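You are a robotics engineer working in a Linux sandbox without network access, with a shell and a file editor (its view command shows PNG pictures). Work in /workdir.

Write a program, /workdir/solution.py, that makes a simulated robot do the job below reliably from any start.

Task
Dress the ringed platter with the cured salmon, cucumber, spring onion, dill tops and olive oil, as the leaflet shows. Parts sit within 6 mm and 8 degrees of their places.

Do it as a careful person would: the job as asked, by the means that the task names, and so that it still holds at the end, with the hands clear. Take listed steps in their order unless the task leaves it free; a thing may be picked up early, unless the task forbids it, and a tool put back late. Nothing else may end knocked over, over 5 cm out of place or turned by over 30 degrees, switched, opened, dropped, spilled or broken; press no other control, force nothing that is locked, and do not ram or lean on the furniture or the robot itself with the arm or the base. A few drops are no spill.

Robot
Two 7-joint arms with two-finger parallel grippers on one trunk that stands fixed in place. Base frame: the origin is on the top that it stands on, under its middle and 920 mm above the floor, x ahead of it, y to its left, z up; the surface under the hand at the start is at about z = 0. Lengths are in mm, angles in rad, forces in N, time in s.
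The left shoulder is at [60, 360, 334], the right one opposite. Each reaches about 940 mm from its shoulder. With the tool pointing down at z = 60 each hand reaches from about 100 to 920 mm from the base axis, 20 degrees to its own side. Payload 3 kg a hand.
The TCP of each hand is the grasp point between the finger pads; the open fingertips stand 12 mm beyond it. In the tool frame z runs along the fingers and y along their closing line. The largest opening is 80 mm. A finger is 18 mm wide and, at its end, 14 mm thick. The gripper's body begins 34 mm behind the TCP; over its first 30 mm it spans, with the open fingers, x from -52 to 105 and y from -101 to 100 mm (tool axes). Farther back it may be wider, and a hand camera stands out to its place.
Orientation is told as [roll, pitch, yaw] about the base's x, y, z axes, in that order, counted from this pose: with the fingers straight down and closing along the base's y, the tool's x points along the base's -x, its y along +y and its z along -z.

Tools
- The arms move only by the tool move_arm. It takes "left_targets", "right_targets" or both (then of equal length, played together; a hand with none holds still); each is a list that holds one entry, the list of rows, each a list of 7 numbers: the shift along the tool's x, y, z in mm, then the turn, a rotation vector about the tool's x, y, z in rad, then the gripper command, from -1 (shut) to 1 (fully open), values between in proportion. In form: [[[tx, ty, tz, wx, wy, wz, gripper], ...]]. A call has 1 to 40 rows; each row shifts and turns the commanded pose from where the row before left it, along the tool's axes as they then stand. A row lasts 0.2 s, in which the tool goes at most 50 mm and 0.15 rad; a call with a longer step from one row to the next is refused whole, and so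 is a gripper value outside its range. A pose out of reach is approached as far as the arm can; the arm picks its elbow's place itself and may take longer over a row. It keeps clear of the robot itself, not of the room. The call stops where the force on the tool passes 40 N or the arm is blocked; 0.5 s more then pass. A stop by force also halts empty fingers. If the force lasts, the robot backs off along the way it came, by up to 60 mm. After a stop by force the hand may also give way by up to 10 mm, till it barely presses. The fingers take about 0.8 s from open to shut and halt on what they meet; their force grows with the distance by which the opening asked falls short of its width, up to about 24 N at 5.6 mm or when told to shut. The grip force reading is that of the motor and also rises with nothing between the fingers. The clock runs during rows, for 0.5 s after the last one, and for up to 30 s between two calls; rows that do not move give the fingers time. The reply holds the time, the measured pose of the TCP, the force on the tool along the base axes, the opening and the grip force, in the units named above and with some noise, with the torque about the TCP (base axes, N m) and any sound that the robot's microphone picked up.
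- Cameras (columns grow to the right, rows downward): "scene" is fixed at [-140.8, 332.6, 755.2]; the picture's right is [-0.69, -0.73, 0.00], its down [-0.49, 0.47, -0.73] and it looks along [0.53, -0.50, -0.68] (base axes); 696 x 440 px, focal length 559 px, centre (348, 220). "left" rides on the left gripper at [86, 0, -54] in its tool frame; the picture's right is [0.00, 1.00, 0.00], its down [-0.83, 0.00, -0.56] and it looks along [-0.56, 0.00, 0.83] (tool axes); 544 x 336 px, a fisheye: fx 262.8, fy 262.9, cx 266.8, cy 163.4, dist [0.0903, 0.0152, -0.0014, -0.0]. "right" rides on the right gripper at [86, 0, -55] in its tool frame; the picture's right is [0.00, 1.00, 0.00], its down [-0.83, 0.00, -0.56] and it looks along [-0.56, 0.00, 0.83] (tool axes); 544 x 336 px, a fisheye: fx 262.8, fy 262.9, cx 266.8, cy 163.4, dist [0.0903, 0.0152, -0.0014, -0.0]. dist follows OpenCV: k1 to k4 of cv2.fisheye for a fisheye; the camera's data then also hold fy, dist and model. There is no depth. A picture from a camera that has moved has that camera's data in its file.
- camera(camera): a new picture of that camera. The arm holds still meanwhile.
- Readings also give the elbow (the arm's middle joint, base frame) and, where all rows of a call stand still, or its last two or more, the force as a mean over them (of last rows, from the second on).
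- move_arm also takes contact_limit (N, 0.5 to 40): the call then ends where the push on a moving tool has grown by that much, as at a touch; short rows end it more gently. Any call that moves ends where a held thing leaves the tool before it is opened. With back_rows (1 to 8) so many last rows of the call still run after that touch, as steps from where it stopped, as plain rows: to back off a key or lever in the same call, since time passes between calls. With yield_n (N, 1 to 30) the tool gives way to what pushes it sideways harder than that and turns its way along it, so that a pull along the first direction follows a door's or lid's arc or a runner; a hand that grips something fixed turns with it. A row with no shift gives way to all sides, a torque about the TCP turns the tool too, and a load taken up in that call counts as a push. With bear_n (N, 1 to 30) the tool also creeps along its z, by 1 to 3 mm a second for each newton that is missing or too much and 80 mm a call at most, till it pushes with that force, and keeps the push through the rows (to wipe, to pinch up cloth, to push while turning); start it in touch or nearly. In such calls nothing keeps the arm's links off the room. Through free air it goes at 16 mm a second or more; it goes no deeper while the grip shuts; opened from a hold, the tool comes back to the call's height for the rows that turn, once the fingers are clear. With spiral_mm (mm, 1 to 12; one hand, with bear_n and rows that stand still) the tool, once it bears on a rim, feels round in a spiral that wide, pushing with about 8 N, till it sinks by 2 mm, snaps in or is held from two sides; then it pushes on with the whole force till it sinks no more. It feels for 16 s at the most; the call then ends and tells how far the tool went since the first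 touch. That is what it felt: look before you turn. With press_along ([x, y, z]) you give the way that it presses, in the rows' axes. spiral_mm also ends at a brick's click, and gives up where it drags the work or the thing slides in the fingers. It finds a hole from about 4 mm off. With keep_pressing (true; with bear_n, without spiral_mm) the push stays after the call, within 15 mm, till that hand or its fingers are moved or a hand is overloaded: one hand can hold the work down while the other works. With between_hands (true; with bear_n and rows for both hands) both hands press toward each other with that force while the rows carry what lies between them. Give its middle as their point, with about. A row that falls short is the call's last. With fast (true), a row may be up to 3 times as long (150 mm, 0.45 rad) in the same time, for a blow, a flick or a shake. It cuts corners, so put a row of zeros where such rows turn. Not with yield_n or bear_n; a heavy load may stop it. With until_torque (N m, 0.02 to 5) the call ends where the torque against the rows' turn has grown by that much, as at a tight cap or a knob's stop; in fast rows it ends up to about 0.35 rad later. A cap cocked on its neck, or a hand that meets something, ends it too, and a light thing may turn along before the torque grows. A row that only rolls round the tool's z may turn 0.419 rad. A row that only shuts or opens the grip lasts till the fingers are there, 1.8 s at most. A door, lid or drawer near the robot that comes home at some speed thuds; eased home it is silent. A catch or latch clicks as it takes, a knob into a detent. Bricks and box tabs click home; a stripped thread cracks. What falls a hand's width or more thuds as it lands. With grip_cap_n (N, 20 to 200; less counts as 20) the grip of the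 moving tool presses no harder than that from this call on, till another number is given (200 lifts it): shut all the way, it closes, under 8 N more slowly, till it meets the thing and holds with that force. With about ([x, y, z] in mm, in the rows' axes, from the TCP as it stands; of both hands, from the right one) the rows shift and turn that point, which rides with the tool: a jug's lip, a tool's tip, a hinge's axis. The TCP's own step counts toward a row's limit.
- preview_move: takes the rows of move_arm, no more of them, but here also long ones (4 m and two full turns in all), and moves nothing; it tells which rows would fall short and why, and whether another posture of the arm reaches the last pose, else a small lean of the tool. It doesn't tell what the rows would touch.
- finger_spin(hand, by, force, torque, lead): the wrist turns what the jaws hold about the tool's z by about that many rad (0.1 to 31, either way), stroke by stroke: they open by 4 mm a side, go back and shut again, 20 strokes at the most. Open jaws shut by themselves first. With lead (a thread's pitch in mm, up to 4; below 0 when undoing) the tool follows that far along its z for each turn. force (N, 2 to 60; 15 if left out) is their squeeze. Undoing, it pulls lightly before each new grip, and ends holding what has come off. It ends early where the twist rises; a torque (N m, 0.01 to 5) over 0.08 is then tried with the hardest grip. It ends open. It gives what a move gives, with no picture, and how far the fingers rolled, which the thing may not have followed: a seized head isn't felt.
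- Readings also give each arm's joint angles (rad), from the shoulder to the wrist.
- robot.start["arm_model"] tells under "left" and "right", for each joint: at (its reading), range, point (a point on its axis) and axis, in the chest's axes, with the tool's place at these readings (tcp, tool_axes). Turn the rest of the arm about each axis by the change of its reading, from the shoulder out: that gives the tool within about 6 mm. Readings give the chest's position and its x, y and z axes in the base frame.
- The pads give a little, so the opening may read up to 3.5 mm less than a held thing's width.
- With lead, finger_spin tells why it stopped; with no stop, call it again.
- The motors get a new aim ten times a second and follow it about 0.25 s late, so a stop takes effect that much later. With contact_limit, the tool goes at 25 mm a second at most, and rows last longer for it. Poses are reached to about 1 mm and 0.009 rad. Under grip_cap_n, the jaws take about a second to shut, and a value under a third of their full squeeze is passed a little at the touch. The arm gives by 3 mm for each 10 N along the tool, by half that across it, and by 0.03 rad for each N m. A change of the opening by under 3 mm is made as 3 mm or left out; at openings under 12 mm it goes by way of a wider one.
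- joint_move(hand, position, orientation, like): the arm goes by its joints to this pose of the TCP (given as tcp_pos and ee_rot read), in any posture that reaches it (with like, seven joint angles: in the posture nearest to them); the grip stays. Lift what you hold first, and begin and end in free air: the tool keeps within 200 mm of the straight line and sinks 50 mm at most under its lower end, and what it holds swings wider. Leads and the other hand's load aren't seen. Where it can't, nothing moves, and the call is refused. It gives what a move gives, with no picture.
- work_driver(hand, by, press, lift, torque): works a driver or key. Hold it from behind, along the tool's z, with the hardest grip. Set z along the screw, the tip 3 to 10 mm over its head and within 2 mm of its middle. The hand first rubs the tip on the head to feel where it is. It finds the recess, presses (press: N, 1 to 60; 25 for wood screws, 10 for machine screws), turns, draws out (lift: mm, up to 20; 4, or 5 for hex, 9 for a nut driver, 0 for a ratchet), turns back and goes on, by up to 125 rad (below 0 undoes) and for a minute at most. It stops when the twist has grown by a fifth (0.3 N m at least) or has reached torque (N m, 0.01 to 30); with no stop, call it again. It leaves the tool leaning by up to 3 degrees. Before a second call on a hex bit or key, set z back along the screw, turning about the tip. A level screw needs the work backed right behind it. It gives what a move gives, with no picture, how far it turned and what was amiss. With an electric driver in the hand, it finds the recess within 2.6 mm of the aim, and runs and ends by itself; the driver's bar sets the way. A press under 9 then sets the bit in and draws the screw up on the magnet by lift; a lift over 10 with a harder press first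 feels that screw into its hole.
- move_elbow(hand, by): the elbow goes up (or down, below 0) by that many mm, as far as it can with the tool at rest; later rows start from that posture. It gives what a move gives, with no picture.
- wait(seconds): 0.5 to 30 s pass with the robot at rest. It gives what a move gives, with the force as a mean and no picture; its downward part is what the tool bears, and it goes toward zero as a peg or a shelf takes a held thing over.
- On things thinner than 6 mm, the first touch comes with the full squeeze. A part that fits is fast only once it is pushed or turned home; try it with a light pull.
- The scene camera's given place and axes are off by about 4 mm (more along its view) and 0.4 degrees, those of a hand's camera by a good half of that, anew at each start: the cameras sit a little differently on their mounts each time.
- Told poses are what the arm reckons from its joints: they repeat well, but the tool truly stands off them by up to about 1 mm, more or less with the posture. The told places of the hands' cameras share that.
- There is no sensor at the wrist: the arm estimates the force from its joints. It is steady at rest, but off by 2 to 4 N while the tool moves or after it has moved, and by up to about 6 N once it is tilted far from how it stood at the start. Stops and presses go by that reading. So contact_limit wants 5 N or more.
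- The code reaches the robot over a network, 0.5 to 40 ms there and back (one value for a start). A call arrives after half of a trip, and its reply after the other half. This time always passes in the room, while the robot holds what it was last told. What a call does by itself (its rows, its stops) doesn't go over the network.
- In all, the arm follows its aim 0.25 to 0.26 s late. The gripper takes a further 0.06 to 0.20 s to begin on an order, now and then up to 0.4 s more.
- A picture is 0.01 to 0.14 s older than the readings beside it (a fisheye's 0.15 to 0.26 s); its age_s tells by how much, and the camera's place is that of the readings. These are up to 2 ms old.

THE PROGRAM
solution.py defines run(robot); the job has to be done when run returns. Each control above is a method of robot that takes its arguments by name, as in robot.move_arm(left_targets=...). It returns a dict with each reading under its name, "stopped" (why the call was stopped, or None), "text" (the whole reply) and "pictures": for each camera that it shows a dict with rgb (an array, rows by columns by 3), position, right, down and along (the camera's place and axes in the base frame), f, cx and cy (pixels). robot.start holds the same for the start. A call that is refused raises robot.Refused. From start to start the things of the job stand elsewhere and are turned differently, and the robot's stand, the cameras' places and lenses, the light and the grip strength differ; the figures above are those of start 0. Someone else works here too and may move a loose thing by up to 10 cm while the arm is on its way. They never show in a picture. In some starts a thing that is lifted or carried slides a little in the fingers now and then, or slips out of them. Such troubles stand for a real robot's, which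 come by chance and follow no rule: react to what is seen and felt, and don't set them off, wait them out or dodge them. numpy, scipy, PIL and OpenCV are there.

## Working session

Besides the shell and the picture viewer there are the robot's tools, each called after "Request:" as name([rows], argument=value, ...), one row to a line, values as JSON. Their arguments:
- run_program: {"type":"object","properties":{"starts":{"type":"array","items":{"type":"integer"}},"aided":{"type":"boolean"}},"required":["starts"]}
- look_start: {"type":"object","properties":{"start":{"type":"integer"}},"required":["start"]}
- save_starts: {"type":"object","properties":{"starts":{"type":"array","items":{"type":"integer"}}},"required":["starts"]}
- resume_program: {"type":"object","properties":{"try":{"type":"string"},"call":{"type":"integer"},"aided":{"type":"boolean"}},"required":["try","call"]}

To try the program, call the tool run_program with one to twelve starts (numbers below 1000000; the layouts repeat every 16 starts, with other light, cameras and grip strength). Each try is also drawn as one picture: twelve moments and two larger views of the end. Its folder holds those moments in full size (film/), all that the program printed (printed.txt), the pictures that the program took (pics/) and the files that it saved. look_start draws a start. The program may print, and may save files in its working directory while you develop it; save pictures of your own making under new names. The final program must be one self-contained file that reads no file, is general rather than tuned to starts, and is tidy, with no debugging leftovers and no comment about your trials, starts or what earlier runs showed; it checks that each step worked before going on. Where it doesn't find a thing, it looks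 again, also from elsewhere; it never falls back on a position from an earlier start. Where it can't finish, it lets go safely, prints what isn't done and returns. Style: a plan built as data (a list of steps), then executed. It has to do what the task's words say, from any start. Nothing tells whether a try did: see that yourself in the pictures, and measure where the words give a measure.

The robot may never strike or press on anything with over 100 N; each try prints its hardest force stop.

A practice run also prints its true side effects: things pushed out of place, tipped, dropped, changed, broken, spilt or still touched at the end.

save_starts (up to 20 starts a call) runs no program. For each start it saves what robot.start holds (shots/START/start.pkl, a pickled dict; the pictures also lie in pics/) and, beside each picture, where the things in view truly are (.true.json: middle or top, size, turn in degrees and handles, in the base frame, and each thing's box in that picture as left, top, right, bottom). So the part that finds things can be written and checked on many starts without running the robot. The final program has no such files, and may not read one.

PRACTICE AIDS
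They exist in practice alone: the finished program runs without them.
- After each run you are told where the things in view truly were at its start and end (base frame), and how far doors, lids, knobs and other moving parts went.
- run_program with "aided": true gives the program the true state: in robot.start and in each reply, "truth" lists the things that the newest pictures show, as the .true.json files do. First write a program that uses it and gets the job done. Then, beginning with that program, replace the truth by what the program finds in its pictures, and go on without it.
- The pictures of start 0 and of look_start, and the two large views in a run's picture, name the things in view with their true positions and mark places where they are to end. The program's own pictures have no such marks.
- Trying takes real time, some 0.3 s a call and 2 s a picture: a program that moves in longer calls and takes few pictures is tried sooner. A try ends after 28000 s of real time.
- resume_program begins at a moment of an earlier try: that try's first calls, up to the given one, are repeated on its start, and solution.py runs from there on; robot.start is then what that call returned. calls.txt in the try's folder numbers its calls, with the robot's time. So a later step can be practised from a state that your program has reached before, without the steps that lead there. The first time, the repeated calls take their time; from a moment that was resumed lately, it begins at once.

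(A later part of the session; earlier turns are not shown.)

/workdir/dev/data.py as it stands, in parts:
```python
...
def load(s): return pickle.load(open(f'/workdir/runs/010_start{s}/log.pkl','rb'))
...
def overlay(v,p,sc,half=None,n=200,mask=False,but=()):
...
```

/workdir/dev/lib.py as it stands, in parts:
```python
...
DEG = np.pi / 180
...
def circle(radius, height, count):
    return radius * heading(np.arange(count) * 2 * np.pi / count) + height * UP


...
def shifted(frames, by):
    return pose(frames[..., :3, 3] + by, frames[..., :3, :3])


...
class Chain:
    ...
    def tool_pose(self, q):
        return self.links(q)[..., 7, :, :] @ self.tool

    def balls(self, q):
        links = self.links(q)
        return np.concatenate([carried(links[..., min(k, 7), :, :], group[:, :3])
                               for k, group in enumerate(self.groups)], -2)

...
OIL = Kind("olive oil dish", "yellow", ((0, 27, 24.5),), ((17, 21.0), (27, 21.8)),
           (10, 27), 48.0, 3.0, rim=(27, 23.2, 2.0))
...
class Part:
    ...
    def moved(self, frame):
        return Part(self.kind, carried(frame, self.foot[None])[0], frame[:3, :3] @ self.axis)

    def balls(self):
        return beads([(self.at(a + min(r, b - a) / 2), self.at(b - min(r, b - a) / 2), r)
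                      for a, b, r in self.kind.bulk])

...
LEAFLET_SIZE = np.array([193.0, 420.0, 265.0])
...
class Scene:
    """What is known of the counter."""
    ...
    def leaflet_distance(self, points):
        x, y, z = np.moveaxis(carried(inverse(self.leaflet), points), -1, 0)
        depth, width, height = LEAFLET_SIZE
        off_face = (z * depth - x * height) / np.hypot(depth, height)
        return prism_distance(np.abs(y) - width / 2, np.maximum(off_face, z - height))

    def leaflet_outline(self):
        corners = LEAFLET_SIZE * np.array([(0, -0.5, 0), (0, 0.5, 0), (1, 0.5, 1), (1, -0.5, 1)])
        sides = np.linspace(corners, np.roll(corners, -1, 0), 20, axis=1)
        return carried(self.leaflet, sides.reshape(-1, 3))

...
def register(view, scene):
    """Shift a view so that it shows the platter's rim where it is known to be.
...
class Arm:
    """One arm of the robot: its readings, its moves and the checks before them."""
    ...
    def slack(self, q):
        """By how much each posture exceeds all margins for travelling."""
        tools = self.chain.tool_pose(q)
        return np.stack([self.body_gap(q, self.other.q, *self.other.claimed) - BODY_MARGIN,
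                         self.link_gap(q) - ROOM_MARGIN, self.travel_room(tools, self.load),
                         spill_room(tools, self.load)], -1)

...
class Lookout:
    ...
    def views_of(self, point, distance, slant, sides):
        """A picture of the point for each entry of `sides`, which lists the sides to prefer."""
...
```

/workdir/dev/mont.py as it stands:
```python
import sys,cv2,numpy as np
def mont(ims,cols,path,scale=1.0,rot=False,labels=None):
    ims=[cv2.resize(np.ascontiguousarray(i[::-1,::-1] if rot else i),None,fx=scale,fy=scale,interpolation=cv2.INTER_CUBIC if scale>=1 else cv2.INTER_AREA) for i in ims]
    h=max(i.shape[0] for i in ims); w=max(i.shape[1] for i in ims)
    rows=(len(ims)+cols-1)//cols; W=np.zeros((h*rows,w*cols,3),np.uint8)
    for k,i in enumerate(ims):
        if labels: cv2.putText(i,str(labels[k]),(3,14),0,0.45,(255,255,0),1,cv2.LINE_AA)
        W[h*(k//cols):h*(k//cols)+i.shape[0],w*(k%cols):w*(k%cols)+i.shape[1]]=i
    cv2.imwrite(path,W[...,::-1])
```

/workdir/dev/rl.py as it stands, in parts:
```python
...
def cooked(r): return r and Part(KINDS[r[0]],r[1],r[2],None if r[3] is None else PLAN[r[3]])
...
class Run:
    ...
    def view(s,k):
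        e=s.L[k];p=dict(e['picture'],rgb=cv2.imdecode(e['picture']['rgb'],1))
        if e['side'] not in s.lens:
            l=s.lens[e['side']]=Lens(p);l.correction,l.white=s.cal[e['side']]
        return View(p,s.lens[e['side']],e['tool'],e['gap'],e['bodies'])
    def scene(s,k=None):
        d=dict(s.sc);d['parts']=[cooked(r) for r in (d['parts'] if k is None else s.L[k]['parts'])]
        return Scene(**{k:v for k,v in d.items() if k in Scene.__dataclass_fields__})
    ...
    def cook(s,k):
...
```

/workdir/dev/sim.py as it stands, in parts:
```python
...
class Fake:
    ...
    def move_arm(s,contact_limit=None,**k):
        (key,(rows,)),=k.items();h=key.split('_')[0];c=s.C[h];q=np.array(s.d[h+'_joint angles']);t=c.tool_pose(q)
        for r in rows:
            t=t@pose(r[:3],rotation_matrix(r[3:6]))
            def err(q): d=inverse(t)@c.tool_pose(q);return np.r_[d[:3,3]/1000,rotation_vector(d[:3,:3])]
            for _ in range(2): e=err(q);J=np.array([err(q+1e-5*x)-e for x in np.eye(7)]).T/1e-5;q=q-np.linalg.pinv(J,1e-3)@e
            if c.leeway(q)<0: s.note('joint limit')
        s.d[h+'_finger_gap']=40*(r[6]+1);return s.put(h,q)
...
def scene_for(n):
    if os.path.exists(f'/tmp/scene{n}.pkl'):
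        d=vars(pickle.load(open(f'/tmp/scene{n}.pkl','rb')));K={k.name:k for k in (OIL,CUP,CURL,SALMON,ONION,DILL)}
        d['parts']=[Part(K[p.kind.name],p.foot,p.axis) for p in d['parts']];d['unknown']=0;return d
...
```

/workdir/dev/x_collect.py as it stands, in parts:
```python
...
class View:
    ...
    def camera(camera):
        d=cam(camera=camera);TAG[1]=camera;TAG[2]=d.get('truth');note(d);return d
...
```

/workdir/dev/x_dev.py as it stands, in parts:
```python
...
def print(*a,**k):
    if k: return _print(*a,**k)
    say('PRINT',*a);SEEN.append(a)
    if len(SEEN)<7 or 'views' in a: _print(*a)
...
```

```bash
cd /workdir; grep -v -E "setback in|fit take|changed by as|the force on the tool changed" runs/018_start13/dev.txt | sed -E 's/ +/ /g; s/\[ /[/g; s/fit measure_load moved/ML/; s/\] \[[-0-9. ]*\]$/]/' | cut -c1-135 | awk '/ML/{n++; if(n>1 && $2==last && $1<1150) next; last=$2} {print}' | grep -v sweep | head -120
```

```text
 98 v22 == the olive oil dish on the middle ring
 126 v22 STOP joint_move ght hand): the force on the tool passed its limit at 48 N (the r
 135 v25 inspect dish [365.2 -399.9 21.5] t0 n 16
 135 v25 plan right Seat cost 0.8 lean 6 axis 6 h 22 off 0 w 48.0
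 138 v26 PRINT the olive oil dish on the middle ring: the olive oil dish is not where it was
 147 v29 inspect dish [365.2 -400. 21.5] t0 n 16
 147 v29 plan right Seat cost 0.8 lean 6 axis 6 h 22 off 0 w 48.0
 152 v30 PRINT the olive oil dish on the middle ring: the olive oil dish is not where it was
 162 v33 inspect dish [365. -400.1 21.5] t0 n 16
 162 v33 plan right Seat cost 0.8 lean 6 axis 6 h 22 off 0 w 48.0
 173 v34 squeeze ask 45.0 gap 49.0 F 21.2
 176 v34 move short [0.4 -0.5 0.8] F 20.9
 186 v36 ML [1. 2. -1.6] 0 deg a0.52 dish [350.9 -118.3 75.8] t0 | err [1.9 1.7 -2.2] T1 [-0.1 -0.2 -0.4]
 191 v38 ML [-0.9 -1. 1.1] 0 deg a0.58 dish [349.3 -120.5 34.2] t0 | err [0.3 0.5 -0.8] T0 [-0. -0.3 -0.5]
 203 v40 fit verify moved [-0.9 -0.9 -0. ] 0 deg a0.61 dish [349.7 -120.7 22.5] t0 | err [-0.3 0.3 -0.5] T0 [0. -0.3 -0.3]
 207 v40 == the cucumber cup on ring 1
 216 v43 inspect cup [190.3 -71.4 13. ] t0 | err [1.3 0.6 0. ] T0 n 16
 216 v43 plan right Seat cost 0.9 lean -0 axis -0 h 21 off 0 w 46.0
 229 v44 move short [-0.6 0.1 0.6] F 0.1
 240 v44 move short [0.4 0.6 0.9] F 0.1
 240 v44 PRINT the cucumber cup on ring 1: the fingers missed the cucumber cup
 262 v47 inspect cup [212.1 95.6 21. ] t0 | err [0.1 0.6 0. ] T0 n 17
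 262 v47 plan right Seat cost 0.0 lean -0 axis 0 h 21 off 0 w 46.0
 280 v48 move short [0.8 -0. -0.3] F 0.1
 281 v48 squeeze ask 43.0 gap 44.8 F 11.4
 294 v50 ML [-1. -0.5 1.4] 0 deg a0.64 cup [417.9 -121.2 77.9] t0 | err [-0.1 -0.2 0.9] T0 [-0.2 -0. -0.7]
 297 v50 move short [0.4 -0.9 0.2] F 11.0
 299 v52 ML [-0.7 -0.5 1.2] 0 deg a0.76 cup [418.3 -121.9 33.9] t0 | err [0.3 -0.9 -0.1] T0 [-0.1 -0.2 -0.8]
 301 v52 move short [0.2 0.8 0.4] F 11.6
 308 v54 fit verify moved [-0.4 0.8 0. ] 0 deg a0.70 cup [418.2 -119.6 22. ] t0 | err [0.2 0.4 0. ] T0 [0.2 -0.1 -0.6]
 312 v54 == the cucumber cup on ring 3
 326 v57 inspect cup [138.9 6.4 13. ] t0 | err [0.9 0.4 0. ] T0 n 16
 326 v57 PRINT the cucumber cup on ring 3: no hand can take the cucumber cup where it is
 374 v60 inspect cup [212.2 160.3 21. ] t0 | err [0.2 1.3 0. ] T0 n 16
 374 v60 plan right Seat cost 0.0 lean 0 axis 0 h 21 off 0 w 46.0
 394 v61 move short [0.1 0.8 -0.5] F 0.2
 394 v61 squeeze ask 43.0 gap 44.5 F 7.0
 398 v61 move short [0.3 1. 0.5] F 7.4
 409 v63 ML [0.3 -0.2 0.8] 0 deg a0.84 cup [317.3 -60.5 77.9] t0 | err [1.3 0.5 -0.1] T0 [-0.3 0.2 -0.4]
 414 v65 ML [0.1 -0.2 1. ] 0 deg a0.79 cup [317.2 -61.1 33.2] t0 | err [1.2 -0.1 0.2] T0 [-0.3 -0.2 -0.6]
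 417 v65 move short [-0.7 0.6 0.5] F 7.0
 425 v67 fit verify moved [-0.6 0.9 -0. ] 0 deg a0.75 cup [316.6 -59.7 22. ] t0 | err [0.6 0.3 -0. ] T0 [-0.3 0.2 -0.5]
 431 v67 == the cucumber cup on ring 5
 442 v70 inspect cup [138.8 6.7 13. ] t0 | err [0.8 0.7 0. ] T0 n 16
 442 v70 PRINT the cucumber cup on ring 5: no hand can take the cucumber cup where it is
 485 v73 inspect cup [139. 6.4 13. ] t0 | err [1. 0.4 0. ] T0 n 16
 485 v73 plan right Seat cost 6.9 lean 60 axis 60 h 29 off 4 w 46.0
 527 v74 squeeze ask 43.0 gap 44.8 F 7.6
 531 v74 move short [-0.9 0.3 0.6] F 7.4
 542 v76 ML [0.2 -0.1 0.2] 0 deg a0.71 cup [316.8 -177.8 77.9] t0 | err [-0.2 -0.8 -0.1] T0 [0.4 0.7 0.2]
 548 v78 ML [0. -0.2 -0.2] 0 deg a0.80 cup [316.5 -178.3 33.1] t0 | err [-0.5 -0.3 0.1] T0 [0.4 1. 0.2]
 555 v78 move short [0. 0.8 0.4] F 0.0
 558 v80 fit verify moved [-0.1 -0.2 0. ] 0 deg a0.73 cup [316.1 -178.6 22. ] t0 | err [0.1 0.4 0. ] T0 [0.5 0.6 0.3]
 565 v80 == the cucumber curl on ring 2
 577 v83 inspect curl [395.2 53.7 13.5] t0 | err [1.2 0.7 -0.5] T0 n 16
 577 v83 plan right Seat cost 0.3 lean 0 axis 0 h 20 off 0 w 44.5
 592 v84 squeeze ask 41.3 gap 43.5 F 11.6
 605 v86 ML [-0.7 0.2 1.5] 0 deg a0.73 curl [384.6 -61.5 79.4] t0 | err [0.6 0.5 1.4] T0 [-0.2 -0.1 -0.4]
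 608 v86 move short [0.4 -0.4 -0.6] F 10.9
 610 v88 ML [-1.1 -0.4 2. ] 0 deg a0.81 curl [384.4 -61.7 34.2] t0 | err [0.4 0.3 1.2] T0 [-0.1 0.1 -0.8]
 621 v90 fit verify moved [-1. 0.4 0. ] 0 deg a0.68 curl [384.2 -60.8 22.5] t0 | err [0.2 1.2 -0.5] T0 [-0.1 -0.1 -0.4]
 625 v90 == the cucumber curl on ring 4
 636 v93 inspect curl [320.6 43.3 18.9] t15 | err [0.6 0.3 0.9] T14 n 16
 636 v93 plan right Seat cost 0.5 lean 9 axis -6 h 23 off 0 w 44.5
 648 v94 move short [-0.1 0.5 0.6] F 0.1
 652 v94 squeeze ask 41.3 gap 43.5 F 11.1
 666 v96 ML [-0.3 -0.8 0.7] 0 deg a0.60 curl [282.4 -119.7 78.3] t0 | err [0.4 -0.7 0.3] T2 [-0.4 0.4 -0.7]
 671 v98 ML [-0.2 -0.2 0.1] 0 deg a0.73 curl [282.7 -119.8 33.8] t0 | err [-0.3 0.2 -0.2] T2 [-0.2 -0.3 -0.6]
 681 v100 fit verify moved [-0.3 -0.5 0. ] 0 deg a0.61 curl [282.4 -119.7 22.5] t0 | err [0.4 -0.7 -0.5] T0 [-0.5 0.1 -0.4]
 685 v100 == the cucumber curl on ring 6
 704 v103 inspect curl [419.7 134. 13.5] t0 | err [-0.3 -0. -0.5] T0 n 16
 704 v103 plan right Seat cost 0.3 lean 0 axis 0 h 20 off 0 w 44.5
 727 v104 move short [-1. 0.2 0.1] F 0.1
 728 v104 squeeze ask 41.3 gap 42.2 F 4.5
 740 v106 ML [-1.7 0.1 2.3] 0 deg a0.73 curl [382.3 -179. 78.7] t0 | err [0.3 -1. 0.7] T0 [0.2 -0.3 -1. ]
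 744 v106 move short [-0.3 0.9 0.1] F 5.2
 746 v108 ML [-0. -0.2 0.2] 0 deg a0.80 curl [383.4 -178.5 33.3] t0 | err [0.4 -0.5 1.3] T0 [-0.2 -0.5 -1.2]
 755 v110 fit verify moved [1.2 -0.9 0. ] 0 deg a0.73 curl [385.3 -179.9 22.5] t0 | err [1.3 -0.9 -0.5] T0 [0.1 -0.2 -0.9]
 760 v110 == the salmon roll on ring 1
 771 v113 inspect roll [512.2 -101.9 15. ] t0 | err [0.2 0.1 0. ] T0 n 16
 771 v113 plan right Seat cost 2.3 lean 0 axis 0 h 31 off 0 w 27.5
 786 v114 squeeze ask 25.5 gap 25.9 F 2.7
 799 v116 ML [-1.4 -0.1 1.5] 0 deg a0.86 roll [416.5 -119.4 89.6] t0 | err [-0.5 0.6 1.6] T0 [-0.2 0.1 -0.3]
 802 v116 move short [0.8 0.1 -0.2] F 3.3
 804 v118 ML [-1.3 0.1 1.3] 0 deg a0.76 roll [417.8 -119.6 58.5] t0 | err [-0.2 0.4 0.5] T0 [0. -0.1 -0.7]
 805 v118 move short [0.9 -0. -0.1] F 3.3
 807 v118 move short [-0.2 0.6 0.8] F 3.6
 812 v118 move short [0.8 0.4 0.6] F 0.1
 815 v120 fit verify moved [-1.1 -0.1 0. ] 0 deg a0.72 roll [417.1 -119.7 33. ] t0 | err [0.1 0.3 0. ] T0 [-0.2 0.4 -0.5]
 820 v120 == the salmon roll on ring 3
 830 v123 inspect roll [426.4 -305.9 15. ] t0 | err [0.4 -0.9 -0. ] T0 n 16
 830 v123 plan right Seat cost 2.7 lean 0 axis -0 h 31 off 0 w 27.5
 841 v124 move short [-0.2 0.4 -0.8] F 0.0
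 843 v124 squeeze ask 25.5 gap 26.1 F 2.5
 857 v126 ML [0.4 0.6 0.9] 0 deg a0.67 roll [316.4 -59.1 89.1] t0 | err [0.4 -0.1 1.1] T0 [-0.3 -0.1 -0.3]
 861 v128 ML [-0.2 0.6 0.9] 0 deg a0.64 roll [316.5 -59.2 58. ] t0 | err [0.5 -0.2 0. ] T0 [-0.1 -0.1 -0.4]
 863 v128 move short [0.5 0.7 -0.6] F 2.6
 869 v128 move short [0.8 0.3 0.5] F 0.1
 872 v130 fit verify moved [-0.3 -0.4 0. ] 0 deg a0.64 roll [316.3 -60.2 33. ] t0 | err [0.3 -1.2 0. ] T0 [-0.3 -0. -0.3]
 878 v130 == the salmon roll on ring 5
 886 v133 inspect roll [184.3 -313.4 23. ] t0 | err [1.3 -0.4 -0. ] T0 n 16
 886 v133 plan left Seat cost 3.4 lean -30 axis -30 h 34 off 0 w 27.5
 907 v134 move short [0.2 -0.8 -0.3] F 0.1
 908 v134 STOP move_arm row 1 (left hand): the held thing left the tool; the commanded p
 908 v134 squeeze ask 25.5 gap 24.6 F 4.4
 940 v135 ML [0.4 0.1 0.4] 0 deg a0.50 roll [316.5 -177.3 89. ] t0 | err [1.5 1.7 0. ] T0 [-0.3 -0. -0.3]
 942 v135 PRINT the salmon roll on ring 5: it has shifted in the fingers
 951 v137 ML [1.4 -0.8 2.6] 0 deg a0.37 roll [325.7 -175.4 91.9] t0 | err [-1.3 -1.4 1.9] T32 [2.5 -0.1 -0.2]
 953 v137 PRINT the salmon roll on ring 5: it has shifted in the fingers
 985 v138 ML [0.2 -0.5 -0.2] 0 deg a0.55 roll [320.3 -171.4 91.6] t0 | err [1.3 -0.4 1.6] T10 [2.5 -0.1 -0.2]
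 989 v139 ML [0.4 -0.5 0.1] 0 deg a0.58 roll [316.9 -178.8 57.7] t0 | err [1.9 0.2 0.7] T10 [2.5 -0.1 -0.2]
 992 v139 move short [-0.3 -0.4 1.1] F 4.7
 1001 v140 fit verify moved [-2.1 -0.9 -0. ] 0 deg a0.86 roll [314. -179.5 33. ] t0 | err [-1. 0.5 -0. ] T0 [2.5 -0.1 -0.2]
 1001 v140 == the spring onion brush on ring 2
 1020 v143 inspect rush [495.9 10.2 37. ] t0 | err [0.9 0.2 -0. ] T0 n 16
 1020 v143 plan right Seat cost 0.0 lean -0 axis 0 h 48 off 0 w 12.8
 1033 v144 squeeze ask 10.5 gap 11.4 F 19.3
 1046 v146 ML [-0.8 -2.1 -2.5] 14 deg a0.23 rush [383.2 -62.9 93.7] t14 | err [-0.8 -2.9 -3.3] T0 [-0.2 -0. -0.5]
 1050 v148 ML [0.8 0.7 -0. ] 2 deg a0.33 rush [385.4 -60.3 75.8] t2 | err [1.4 -0.3 -0.2] T0 [-0.1 -0.1 -0.3]
 1062 v150 fit verify moved [0.2 0. -0. ] 0 deg a0.14 rush [384.4 -60.8 41. ] t0 | err [0.4 0.2 -0. ] T0 [-0.1 0. -0.3]
```

```bash
cd /workdir; cat > dev/d.sh <<'EOF'
#!/bin/bash
# d.sh run from to [grep -v pattern]
awk -v a=${2:-0} -v b=${3:-99999} '$1>=a && $1<=b' /workdir/runs/$1/dev.txt | grep -v -E "setback in|fit take|changed by as|the force on the tool changed|sweep|move short \[[- ]*[01]\.[0-9 ][- ]*[01]\.[0-9 ][- ]*[01]\.[0-9 ]?\]|${4:-zzzz}" | sed -E 's/ +/ /g; s/\[ /[/g; s/fit measure_load moved/ML/; s/\] \[[-0-9. ]*\]$/]/; s/(T[0-9]+) \[.*/\1/; s/PRINT the [a-z ]* on /P /' | cut -c1-125
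EOF
chmod +x dev/d.sh; dev/d.sh 018_start13 1063; grep "fit take" runs/018_start13/dev.txt | head -3 | cut -c1-100; sed -n 70,82p runs/018_start13/calls.txt | tr '\n' ';'
```

```text
 1067 v150 == the spring onion brush on ring 4
 1078 v153 inspect rush [495.7 74. 37. ] t0 | err [0.7 -0. -0. ] T0 n 16
 1078 v153 plan right Seat cost 0.0 lean 0 axis 0 h 48 off 0 w 12.8
 1092 v154 squeeze ask 10.5 gap 11.0 F 16.0
 1115 v156 ML [-2.1 -2.1 0.6] 3 deg a0.47 rush [280.2 -121.9 96.7] t3 | err [0.2 -0.9 -0.3] T0
 1120 v158 ML [4.5 2.3 0.6] 8 deg a0.20 rush [287.1 -116.9 76.7] t8 | err [5.1 1.1 0.7] T2
 1132 v160 fit verify moved [9.4 2.6 0. ] 0 deg a0.12 rush [291.8 -117.2 41. ] t0 | err [8.8 2.8 0. ] T0
 1139 v160 == the spring onion brush on ring 6
 1157 v163 inspect rush [494.8 137.5 37. ] t0 | err [-0.2 -0.5 0. ] T0 n 16
 1157 v163 plan right Seat cost 0.0 lean -0 axis 0 h 48 off 0 w 12.8
 1179 v164 squeeze ask 10.5 gap 11.4 F 5.2
 1193 v166 ML [-0.8 0. 2.1] 1 deg a0.56 rush [384.3 -180.3 97.9] t1 | err [-0.7 -1.3 0.9] T0
 1198 v168 ML [0.5 -0.1 0.1] 1 deg a0.33 rush [386.4 -180. 75.3] t1 | err [-0.6 -0. 0.3] T1
 1210 v170 fit verify moved [-0.4 0.2 0. ] 0 deg a0.09 rush [384.9 -179.7 41. ] t0 | err [-0.1 -1.7 0. ] T0
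 1215 v170 == the dill top on ring 1
 1232 v173 inspect top [597.1 86.8 10.6] t77 | err [1.1 0.8 4.6] T78 n 16
 1232 v173 plan right StopoverFalse cost 11.3 lean 26 axis 102 h 25 off 9 w 4.5
 1250 v174 squeeze ask 2.5 gap 2.9 F 2.5
 1276 v177 inspect top [240.4 57.2 17.3] t78 | err [2.4 0.2 3.3] T78 n 16
 1276 v177 plan right Seat cost 2.8 lean 42 axis -36 h 58 off 4 w 33.5
 1291 v178 squeeze ask 31.5 gap 32.0 F 0.0
 1293 v178 squeeze ask 30.5 gap 30.1 F 0.1
 1295 v178 squeeze ask 29.5 gap 30.1 F 0.0
 1297 v178 squeeze ask 28.5 gap 28.5 F 2.3
 1320 v180 ML [-0.6 -1.1 -0.1] 2 deg a0.79 top [416.1 -119.8 110. ] t2 | err [2.1 -0.8 2. ] T1
 1324 v182 ML [-0.3 0.1 0. ] 1 deg a0.78 top [416.9 -119.5 92.1] t0 | err [2.9 -0.5 2.1] T1
 1336 v184 fit verify moved [-1.7 -2.9 0. ] 0 deg a0.66 top [415.4 -122.6 54. ] t0 | err [3.4 -0.6 0. ] T7
 1344 v184 == the dill top on ring 3
 1359 v187 inspect top [338. 150.8 10.2] t78 | err [-1. 2.8 4.2] T78 n 16
 1359 v187 plan right Seat cost 2.5 lean 36 axis -42 h 58 off 4 w 33.5
 1378 v188 squeeze ask 31.5 gap 32.0 F 0.1
 1380 v188 squeeze ask 30.5 gap 30.6 F 2.2
 1424 v190 ML [2.3 -0.3 2.5] 2 deg a0.62 top [316.5 -60.3 112. ] t2 | err [4.5 -0.3 1. ] T2
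 1429 v192 ML [-1.3 -0.1 0.2] 1 deg a0.81 top [316.1 -60.4 92.1] t1 | err [5.1 -0.4 1.1] T0
 1441 v194 fit verify moved [-1.5 -0.7 0. ] 0 deg a0.88 top [314.8 -60.9 54. ] t0 | err [3.8 -0.9 0. ] T4
 1446 v194 == the dill top on ring 5
 1466 v197 inspect top [610.3 193.4 9.8] t78 | err [-1.7 0.4 3.8] T78 n 16
 1466 v197 plan left Seat cost 2.7 lean 30 axis -48 h 61 off 4 w 33.5
 1482 v198 squeeze ask 31.5 gap 31.8 F 0.0
 1489 v198 squeeze ask 30.5 gap 30.9 F 0.3
 1490 v198 squeeze ask 29.5 gap 29.3 F 6.7
 1520 v199 ML [-1.3 -0.3 -0.3] 2 deg a0.70 top [314.4 -179.6 109.6] t2 | err [1.4 -3.6 1.6] T2
 1524 v200 ML [0. -0.8 -2.1] 3 deg a0.55 top [314.7 -179.4 89.1] t3 | err [1.7 -3.4 -0.9] T1
 1527 v201 ML [0.6 -0.7 -3.5] 3 deg a0.55 top [313.9 -180.6 89.1] t3 | err [1.9 -4.6 -3.9] T3
 1529 v201 P ring 5: it has shifted in the fingers
 1562 v202 ML [-0.2 -0.7 -0.9] 6 deg a0.45 top [317.7 -178.6 109.3] t6 | err [-6.3 12.4 1.3] T26
 1565 v203 ML [-0.1 0. 0. ] 12 deg a0.25 top [314.2 -179. 91.9] t12 | err [-6.8 12. 1.9] T24
 1576 v204 fit verify moved [0. 0. 0.] 0 deg a0.00 top [314. -179.5 54. ] t0 | err [-8. 19.5 8. ] T60
 1583 v204 PRINT 204 views 1765 s
   138 v26  fit take moved [ 0.4 -0.1 -0. ] 0 deg a0.48 dish [ 365.6 -400.    21.5] t0 
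   152 v30  fit take moved [ 0.4 -0.1 -0. ] 0 deg a0.44 dish [ 365.6 -400.1   21.5] t0 
   166 v34  fit take moved [ 0.5  0.1 -0. ] 0 deg a0.46 dish [ 365.5 -399.9   21.5] t0 
70 94.9 s camera;71 97.1 s joint_move;72 98.1 s wait;73 98.1 s camera;74 124.5 s joint_move;75 126.3 s joint_move;76 127.8 s joint_move;77 128.9 s wait;78 128.9 s camera;79 131.2 s joint_move;80 132.2 s wait;81 132.2 s camera;82 133.7 s joint_move;
```

View /workdir/runs/018_start13/film.png

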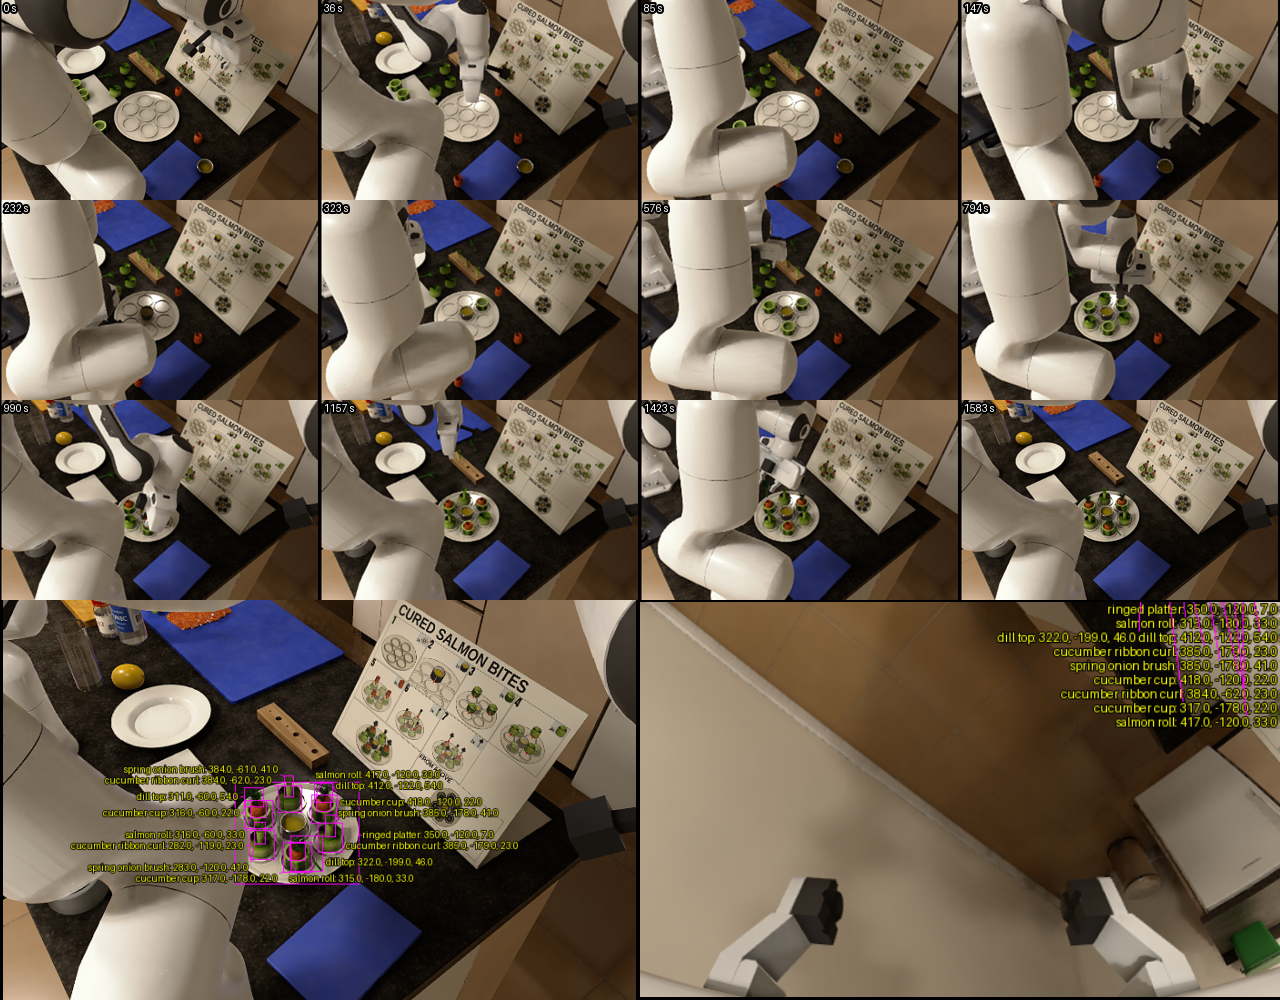

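```bash
cd /workdir; awk '($2>1243 && $2<1256)||($2>1286 && $2<1300)||($2>1322 && $2<1338)' runs/018_start13/calls.txt | tr '\n' ';'; cat > solution.py <<'EOF'
def run(robot):
    side='right';print(robot.start['right_finger_gap'])
    def g(x,**k):
        d=robot.move_arm(**{side+'_targets':[[[0,0,0,0,0,0,x/40-1]]]},**k)
        print(x,d[side+'_finger_gap'],d[side+'_grip_force'],'LEFT' if d['stopped'] else '',end=' | ');return d
    def o(x=11):
        robot.move_arm(**{side+'_targets':[[[0,0,0,0,0,0,x/40-1]]]})
    for a in (4.4,4.2,4,3.8,3.6,3.4,3.4,3.4,3.8): g(a);o()
EOF
```

```text
808 1244.9 s move_arm;809 1245.6 s move_arm;810 1247.9 s move_arm;811 1249.5 s move_arm;812 1253.4 s move_arm;833 1286.5 s move_arm;834 1287.2 s move_arm;835 1289.1 s move_arm;836 1289.8 s move_arm;837 1291.0 s move_arm;838 1291.9 s move_arm;839 1292.8 s move_arm;840 1293.9 s move_arm;841 1294.8 s move_arm;842 1295.8 s move_arm;843 1296.7 s move_arm;844 1299.6 s move_arm;856 1322.2 s move_arm;857 1323.2 s wait;858 1323.2 s camera;859 1324.3 s wait;860 1324.3 s camera;861 1325.1 s move_arm;862 1325.8 s move_arm;863 1328.0 s move_arm;864 1328.7 s move_arm;865 1329.6 s move_arm;866 1332.5 s move_arm;867 1333.2 s move_arm;868 1334.3 s move_arm;869 1335.3 s wait;870 1335.4 s camera;871 1336.4 s wait;872 1336.4 s camera;
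```

Request:
resume_program(try="018_start13", call=810)

```text
start 13: the program ran to its end; ended at 1265 s after 18 calls; force stops 1, the hardest at 48 N; side effects: none; picture: runs/023_start13/film.png
truly, at the start (base frame, mm): ringed platter middle [350.0, -120.0, 7.0], turned -90.0 degrees; cucumber cup middle [212.0, 159.0, 21.0], turned -90.0 degrees; dill top middle [596.0, 86.0, 6.0], turned 79.0 degrees; cucumber ribbon curl middle [420.0, 134.0, 14.0], turned 51.0 degrees; spring onion brush middle [495.0, 138.0, 37.0], turned -90.0 degrees; cucumber cup middle [212.0, 95.0, 21.0], turned -65.0 degrees; salmon roll middle [426.0, -305.0, 15.0], turned 102.0 degrees; dill top middle [339.0, 148.0, 6.0], turned 43.0 degrees; cucumber ribbon curl middle [394.0, 53.0, 14.0], turned -173.0 degrees; spring onion brush middle [495.0, 74.0, 37.0], turned -90.0 degrees; cucumber cup middle [189.0, -72.0, 13.0], turned -80.0 degrees; salmon roll middle [512.0, -102.0, 15.0], turned 33.0 degrees; dill top middle [612.0, 193.0, 6.0], turned 138.0 degrees; cucumber ribbon curl middle [320.0, 43.0, 18.0], turned -99.0 degrees; spring onion brush middle [495.0, 10.0, 37.0], turned -90.0 degrees; olive oil dish middle [365.0, -400.0, 22.0], turned 142.0 degrees
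truly, at the end (base frame, mm): ringed platter middle [350.0, -120.0, 7.0], turned -90.0 degrees; cucumber cup middle [316.0, -60.0, 22.0], turned -102.0 degrees; salmon roll middle [315.0, -180.0, 33.0], turned 150.0 degrees; dill top middle [596.0, 85.0, 6.0], turned 79.0 degrees; cucumber ribbon curl middle [385.0, -179.0, 23.0], turned 36.0 degrees; spring onion brush middle [385.0, -178.0, 41.0], turned -110.0 degrees; cucumber cup middle [418.0, -120.0, 22.0], turned -92.0 degrees; salmon roll middle [316.0, -59.0, 33.0], turned 128.0 degrees; cucumber ribbon curl middle [384.0, -62.0, 23.0], turned -136.0 degrees; spring onion brush middle [283.0, -120.0, 41.0], turned -112.0 degrees; cucumber cup middle [317.0, -178.0, 22.0], turned -167.0 degrees; salmon roll middle [417.0, -120.0, 33.0], turned 50.0 degrees; dill top middle [612.0, 193.0, 6.0], turned 138.0 degrees; cucumber ribbon curl middle [282.0, -119.0, 23.0], turned -29.0 degrees; spring onion brush middle [384.0, -61.0, 41.0], turned -105.0 degrees; olive oil dish middle [350.0, -121.0, 23.0], turned -166.0 degrees
10.6
4.4 5.1 0.1  | 4.2 4.3 0.0  | 4 4.6 0.1  | 3.8 3.4 0.8  | 3.6 3.4 1.2  | 3.4 3.2 2.6  | 3.4 4.3 0.1  | 3.4 3.2 2.4  | 3.8 4.3 0.1  |
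```

```bash
cd /workdir/dev; cat > t17.py <<'EOF'
from rl import *
np.set_printoptions(precision=2)
r=Run('018_start13');c=r.cook(21);c.scene.parts=r.scene(22).parts;A=c.arms[0]
print([(a.side,a.q) for a in c.arms]);print(r.L[22]['side'],[a['q'] for a in r.L[22]['arms'].values()])
for a in c.arms:
    def rt(goal,a=a,f=a.route):
        R=f(goal);p=a.q
        for q in R or []:
            Q=np.linspace(p,q,7);print(a.side,'leg',q,'\n',a.slack(Q)[:,:3].T.round(),a.chain.tool_pose(Q)[::2,:3,3].round().tolist());p=q
        return R
    a.route=rt
Arm.look=lambda s:r.view(22)
p=[p for p in c.scene.parts if p.kind is OIL][0]
try: c.lookout.views_of(p.middle,175,32*DEG,[()])
except Setback: pass
EOF
OMP_NUM_THREADS=1 python3 t17.py
```

```text
[('right', array([-0.1,  1.3,  1.3,  1.6, -1.1,  0.6, -3.5])), ('left', array([-0.8, -0.6,  0. ,  2.3,  0. ,  1.3, -0. ]))]
right [array([-0.6,  0.1,  0.5,  2.8, -0.8,  0.5, -0.8]), array([-0.8, -0.6,  0. ,  2.3,  0. ,  1.3, -0. ])]
right leg [-0.1  0.4  0.8  2.1 -0.6  0.9 -2.1] 
 [[ 14.  24.  30.  34.  38.  40.  34.]
 [137. 143. 141. 135. 131. 133. 141.]
 [108.  90.  64.  52.  57.  49.  55.]] [[551.0, 216.0, 194.0], [534.0, 157.0, 171.0], [542.0, 66.0, 168.0], [553.0, -42.0, 198.0]]
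right leg [-0.4  0.1  0.1  2.7 -0.3  0.6 -0.4] 
 [[ 34.  29.  27.  28.  30.  34.  36.]
 [141. 110.  93.  89.  97. 118. 151.]
 [ 55.  34.  16.   5.  20.  36.  29.]] [[553.0, -42.0, 198.0], [552.0, -207.0, 145.0], [502.0, -357.0, 113.0], [413.0, -468.0, 93.0]]
```

```bash
cd /workdir; cat > solution.py <<'EOF'
def run(robot):
    s=robot.start;print(s['stopped']);print(s['right_joint angles'],s['right_tcp_pos'],s['right_ft_force'],[l for l in s['text'].split('\n') if 'sound' in l or 'heard' in l])
    robot.camera(camera='scene')
EOF
```

```text
(no output)
```

Request:
resume_program(try="018_start13", call=75)

```text
start 13: the program ran to its end; ended at 126 s after 1 calls; force stops 1, the hardest at 48 N; side effects: none; picture: runs/024_start13/film.png
truly, at the start (base frame, mm): ringed platter middle [350.0, -120.0, 7.0], turned -90.0 degrees; cucumber cup middle [212.0, 159.0, 21.0], turned -90.0 degrees; dill top middle [596.0, 86.0, 6.0], turned 79.0 degrees; cucumber ribbon curl middle [420.0, 134.0, 14.0], turned 51.0 degrees; spring onion brush middle [495.0, 138.0, 37.0], turned -90.0 degrees; cucumber cup middle [212.0, 95.0, 21.0], turned -65.0 degrees; salmon roll middle [426.0, -305.0, 15.0], turned 102.0 degrees; dill top middle [339.0, 148.0, 6.0], turned 43.0 degrees; cucumber ribbon curl middle [394.0, 53.0, 14.0], turned -173.0 degrees; spring onion brush middle [495.0, 74.0, 37.0], turned -90.0 degrees; cucumber cup middle [189.0, -72.0, 13.0], turned -80.0 degrees; salmon roll middle [512.0, -102.0, 15.0], turned 33.0 degrees; dill top middle [612.0, 193.0, 6.0], turned 138.0 degrees; cucumber ribbon curl middle [320.0, 43.0, 18.0], turned -99.0 degrees; spring onion brush middle [495.0, 10.0, 37.0], turned -90.0 degrees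; olive oil dish middle [365.0, -400.0, 22.0], turned 142.0 degrees
truly, at the end (base frame, mm): ringed platter middle [350.0, -120.0, 7.0], turned -90.0 degrees; salmon roll middle [183.0, -313.0, 23.0], turned -119.0 degrees; dill top middle [596.0, 86.0, 6.0], turned 79.0 degrees; cucumber ribbon curl middle [420.0, 134.0, 14.0], turned 51.0 degrees; spring onion brush middle [495.0, 138.0, 37.0], turned -90.0 degrees; salmon roll middle [426.0, -305.0, 15.0], turned 102.0 degrees; cucumber ribbon curl middle [394.0, 53.0, 14.0], turned -173.0 degrees; spring onion brush middle [495.0, 74.0, 37.0], turned -90.0 degrees; cucumber cup middle [189.0, -72.0, 13.0], turned -80.0 degrees; salmon roll middle [512.0, -102.0, 15.0], turned 33.0 degrees; dill top middle [612.0, 193.0, 6.0], turned 138.0 degrees; spring onion brush middle [495.0, 10.0, 37.0], turned -90.0 degrees; olive oil dish middle [365.0, -400.0, 22.0], turned 142.0 degrees; leaflet middle [651.0, -168.0, 133.0], turned -91.0 degrees; small fish board middle [285.0, -349.0, 4.0], turned -81.0 degrees; garnish block middle [495.0, 90.0, 12.0], turned -90.0 degrees
stopped (right hand): the force on the tool passed its limit at 48 N (the readings are from after the stop); the commanded pose is now the measured one
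[-0.265, 0.311, 0.522, 2.327, -0.466, 0.785, -1.356] [524.8, -252.2, 109.6] [-1.7, -1.3, -0.9] []
```

```bash
cd /workdir/dev; ls ../runs/024_start13/pics | tail -3; cat > t17.py <<'EOF'
from rl import *
import json
np.set_printoptions(precision=2)
r=Run('018_start13');c=r.cook(22);A=c.arms[0];sc=c.scene;print(sc.leaflet[:2],sc.unknown)
g=A.q;s=np.array([-0.265, 0.311, 0.522, 2.327, -0.466, 0.785, -1.356])
Q=s+np.linspace(-.6,.6,9)[:,None]*(g-s);T=A.chain.tool_pose(Q);B=A.chain.balls(Q)
d=sc.leaflet_distance(B)-A.chain.radii;print(d.min(1),A.chain.owner[d.argmin(1)],(B[...,2]-A.chain.radii)[:,A.chain.owner>4].min(1),A.slack(Q)[:,0]+33,T[::4,:3,3],T[4,:3,:3],sep='\n')
f=sorted(glob.glob('../runs/024_start13/pics/*scene.png'))[-1];im=cv2.imread(f);j=json.load(open(f[:-4]+'.json'))
im=cv2.resize(im,None,fx=2,fy=2,interpolation=cv2.INTER_CUBIC)
P=(B[4]-j['position'])@np.array([j['right'],j['down'],j['along']]).T
for p,rad,o in zip(P,A.chain.radii,A.chain.owner):
    if o==8: cv2.circle(im,(2*(p[:2]/p[2]*j['f']+[j['cx'],j['cy']])).astype(int).tolist(),int(2*rad/p[2]*j['f']),(0,255,0),1)
for p in (sc.leaflet_outline()-j['position'])@np.array([j['right'],j['down'],j['along']]).T: cv2.circle(im,(2*(p[:2]/p[2]*j['f']+[j['cx'],j['cy']])).astype(int).tolist(),2,(0,0,255),-1)
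cv2.imwrite('../v/a.png',im[60:700,600:1392])
EOF
OMP_NUM_THREADS=1 python3 t17.py
```

```text
094_scene.json
094_scene.png
[[   1.     0.     0.   559.5]
 [  -0.     1.     0.  -168. ]] 0.0
[37.1 29.6 25.4 24.3 26.1 30.8 38.2 48.2 60.4]
[8 8 8 8 8 8 8 8 8]
[98.7 95.9 93.4 91.3 89.4 87.6 85.9 84.2 82.5]
[60.7 60.4 60.5 60.9 61.  60.8 60.9 61.5 62.4]
[[ 528.8 -118.7  120.7]
 [ 524.3 -252.1  109.6]
 [ 475.1 -361.5   99.6]]
[[ 0.4 -0.9 -0.1]
 [-0.9 -0.4 -0.2]
 [ 0.1  0.2 -1. ]]
```

View /workdir/v/a.png

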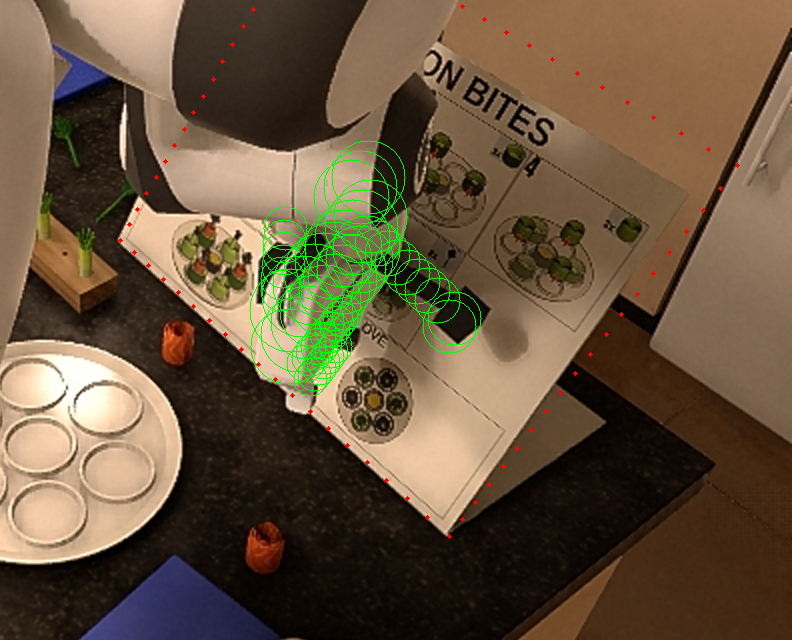

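```bash
cd /workdir/dev; grep -n "LEAFLET_SIZE" src/*; sed -n '/^def find_leaflet/,/^def /p' src/50_counter.py; cat > t17.py <<'EOF'
from rl import *
import json,sim
ims=[]
for n,f in ((13,'../runs/024_start13/pics/094_scene.png'),(22,None),(23,None),(30,None)):
    sc=Run('018_start13').scene(22) if f else Scene(**{k:v for k,v in sim.scene_for(n).items() if k in Scene.__dataclass_fields__})
    f=f or sorted(glob.glob(f'../runs/010_start{n}/pics/*scene.png'))[0];im=cv2.imread(f);j=json.load(open(f[:-4]+'.json'))
    im=cv2.resize(im,None,fx=1.5,fy=1.5,interpolation=cv2.INTER_CUBIC);lib.LEAFLET_SIZE[0]=135
    for p in (sc.leaflet_outline()-j['position'])@np.array([j['right'],j['down'],j['along']]).T: cv2.circle(im,(1.5*(p[:2]/p[2]*j['f']+[j['cx'],j['cy']])).astype(int).tolist(),2,(0,0,255),-1)
    ims.append(im[0:440,520:1020,::-1])
mont(ims,2,'../v/a.png',.8)
EOF
OMP_NUM_THREADS=1 python3 t17.py
```

```text
src/30_scene.py:87:LEAFLET_SIZE = np.array([193.0, 420.0, 265.0])
src/30_scene.py:134:        depth, width, height = LEAFLET_SIZE
src/30_scene.py:139:        corners = LEAFLET_SIZE * np.array([(0, -0.5, 0), (0, 0.5, 0), (1, 0.5, 1), (1, -0.5, 1)])
def find_leaflet(views, platter):
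    """The frame at the middle of the leaflet's lower edge, or None."""
    cells = map_points(3)
    pale = (coloured(views, cells, "pale") > 0.6) & (cells[..., 0] > platter[0] + 110)
    pale &= np.abs(cells[..., 1] - platter[1]) < 330
    pale = ndimage.binary_opening(pale, np.ones((5, 25)))
    columns = np.flatnonzero(pale.any(0))
    edge = cells[pale.argmax(0)[columns], columns]
    normals = heading(np.arange(-30, 30.1, 0.5) * DEG)
    depths = normals @ edge.T
    if len(edge) < 80:
        return None
    on_line = np.abs(depths - np.median(depths, 1)[:, None]) < 2.5
    best = np.argmax(ndimage.gaussian_filter1d(on_line.mean(1), 1.5))
    if on_line[best].sum() < 70:
        return None
    ends = edge[np.abs(depths[best] - np.median(depths[best])) < 9][[0, -1]]
    return pose(ends.mean(0) * [1, 1, 0], swing(np.eye(3)[0], normals[best] + [0, 1e-5, 0]))


def find_rack(views, scene):
```

View /workdir/v/a.png

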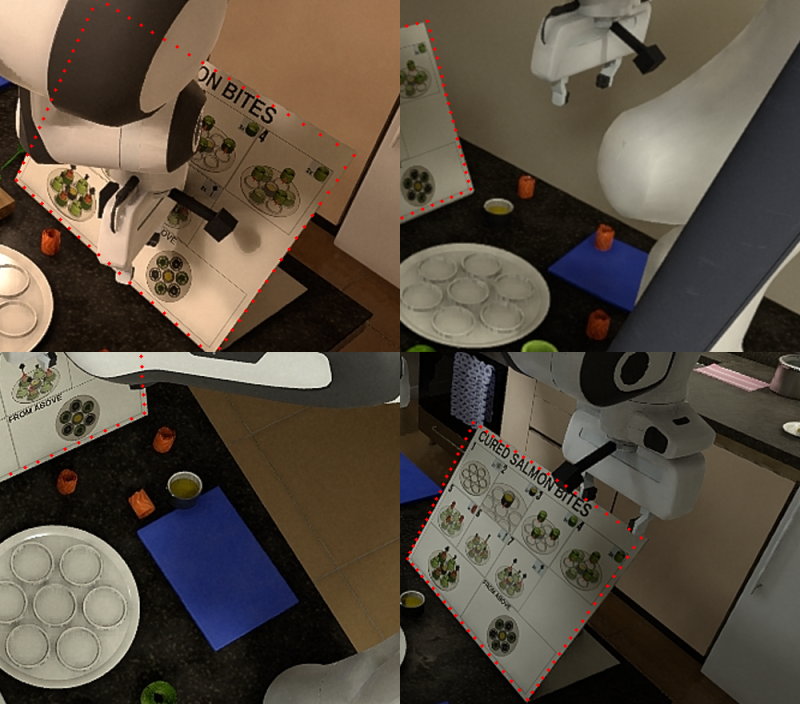

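```bash
cd /workdir; cat > solution.py <<'EOF'
def run(robot):
    side='right'
    def g(x,**k):
        d=robot.move_arm(**{side+'_targets':[[[0,0,0,0,0,0,x/40-1]]]},**k)
        print(x,d[side+'_finger_gap'],d[side+'_grip_force'],'LEFT' if d['stopped'] else '',end=' | ');return d
    def o(x=11):
        robot.move_arm(**{side+'_targets':[[[0,0,0,0,0,0,x/40-1]]]})
    for a in (3.4,3.4,3.4,3.4,3.2,3.2,3.2,3.2,3.4,3.4,3,3,3,3,3.4,3.4,2.8,2.8,2.8,3.4,3.4,2.5,2.5,2.5,3.4,3.4): g(a);o()
EOF
awk '($2>1374 && $2<1380)||($2>1427 && $2<1440)' runs/018_start13/calls.txt | tr '\n' ';'
```

```text
893 1374.3 s move_arm;894 1375.0 s move_arm;895 1376.9 s move_arm;896 1377.6 s move_arm;897 1378.5 s move_arm;898 1379.5 s move_arm;912 1427.8 s wait;913 1427.8 s camera;914 1428.8 s wait;915 1428.8 s camera;916 1429.7 s move_arm;917 1430.4 s move_arm;918 1432.5 s move_arm;919 1433.3 s move_arm;920 1434.4 s move_arm;921 1437.1 s move_arm;922 1437.8 s move_arm;923 1438.9 s move_arm;
```

Request:
resume_program(try="018_start13", call=810)

```text
start 13: the program ran to its end; ended at 1302 s after 52 calls; force stops 0; side effects: bites dill0 broken; picture: runs/025_start13/film.png
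truly, at the start (base frame, mm): ringed platter middle [350.0, -120.0, 7.0], turned -90.0 degrees; cucumber cup middle [212.0, 159.0, 21.0], turned -90.0 degrees; dill top middle [596.0, 86.0, 6.0], turned 79.0 degrees; cucumber ribbon curl middle [420.0, 134.0, 14.0], turned 51.0 degrees; spring onion brush middle [495.0, 138.0, 37.0], turned -90.0 degrees; cucumber cup middle [212.0, 95.0, 21.0], turned -65.0 degrees; salmon roll middle [426.0, -305.0, 15.0], turned 102.0 degrees; dill top middle [339.0, 148.0, 6.0], turned 43.0 degrees; cucumber ribbon curl middle [394.0, 53.0, 14.0], turned -173.0 degrees; spring onion brush middle [495.0, 74.0, 37.0], turned -90.0 degrees; cucumber cup middle [189.0, -72.0, 13.0], turned -80.0 degrees; salmon roll middle [512.0, -102.0, 15.0], turned 33.0 degrees; dill top middle [612.0, 193.0, 6.0], turned 138.0 degrees; cucumber ribbon curl middle [320.0, 43.0, 18.0], turned -99.0 degrees; spring onion brush middle [495.0, 10.0, 37.0], turned -90.0 degrees; olive oil dish middle [365.0, -400.0, 22.0], turned 142.0 degrees
truly, at the end (base frame, mm): ringed platter middle [350.0, -120.0, 7.0], turned -90.0 degrees; cucumber cup middle [316.0, -60.0, 22.0], turned -102.0 degrees; salmon roll middle [315.0, -180.0, 33.0], turned 150.0 degrees; dill top middle [597.0, 85.0, 6.0], turned 78.0 degrees; cucumber ribbon curl middle [385.0, -179.0, 23.0], turned 36.0 degrees; spring onion brush middle [385.0, -178.0, 41.0], turned -110.0 degrees; cucumber cup middle [418.0, -120.0, 22.0], turned -92.0 degrees; salmon roll middle [316.0, -59.0, 33.0], turned 128.0 degrees; dill top middle [339.0, 148.0, 6.0], turned 43.0 degrees; cucumber ribbon curl middle [384.0, -62.0, 23.0], turned -136.0 degrees; spring onion brush middle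 [283.0, -120.0, 41.0], turned -112.0 degrees; cucumber cup middle [317.0, -178.0, 22.0], turned -167.0 degrees; salmon roll middle [417.0, -120.0, 33.0], turned 50.0 degrees; dill top middle [612.0, 193.0, 6.0], turned 138.0 degrees; cucumber ribbon curl middle [282.0, -119.0, 23.0], turned -29.0 degrees; spring onion brush middle [384.0, -61.0, 41.0], turned -105.0 degrees
3.4 3.4 1.4  | 3.4 3.4 1.7  | 3.4 3.2 2.7  | 3.4 4.3 0.1  | 3.2 3.2 1.7  | 3.2 3.0 3.1  | 3.2 4.2 0.1  | 3.2 3.0 3.6  | 3.4 4.2 0.1  | 3.4 4.2 0.1  | 3 3.0 2.9  | 3 3.0 3.4  | 3 2.9 3.7  | 3 3.8 0.0  | 3.4 3.8 0.1  | 3.4 3.5 0.1  | 2.8 2.7 3.5  | 2.8 3.4 0.0  | 2.8 3.0 1.4  | 3.4 4.2 0.0  | 3.4 4.3 0.0  | 2.5 3.2 0.4  | 2.5 2.9 1.8  | 2.5 2.6 4.0  | 3.4 3.2 0.2  | 3.4 4.5 0.0  |
```

```bash
cd /workdir/dev; cat > t18.py <<'EOF'
import sys
from rl import *
r=Run(sys.argv[1]);ims=[];E=0
for k in map(int,sys.argv[2:]):
    e=r.L[k];v=r.view(k);sc=r.scene(k);err=register(v,sc)
    H=[s for s,a in e['arms'].items() if a['load']]
    if H:
        if e['side']==H[0] and err is not None: E=err
        a=e['arms'][H[0]];p=cooked(a['load']).moved(shifted(a['tool'],E))
    else: p=sc.parts[-1]
    ims.append(overlay(v,p,sc,n=220))
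mont(ims,6,'../v/a.png',labels=sys.argv[2:])
EOF
python3 t18.py 018_start13 145 146 147 148 149 150 179 180 181 182 183 184 189 190 191 192 193 194
```

```text
(no output)
```

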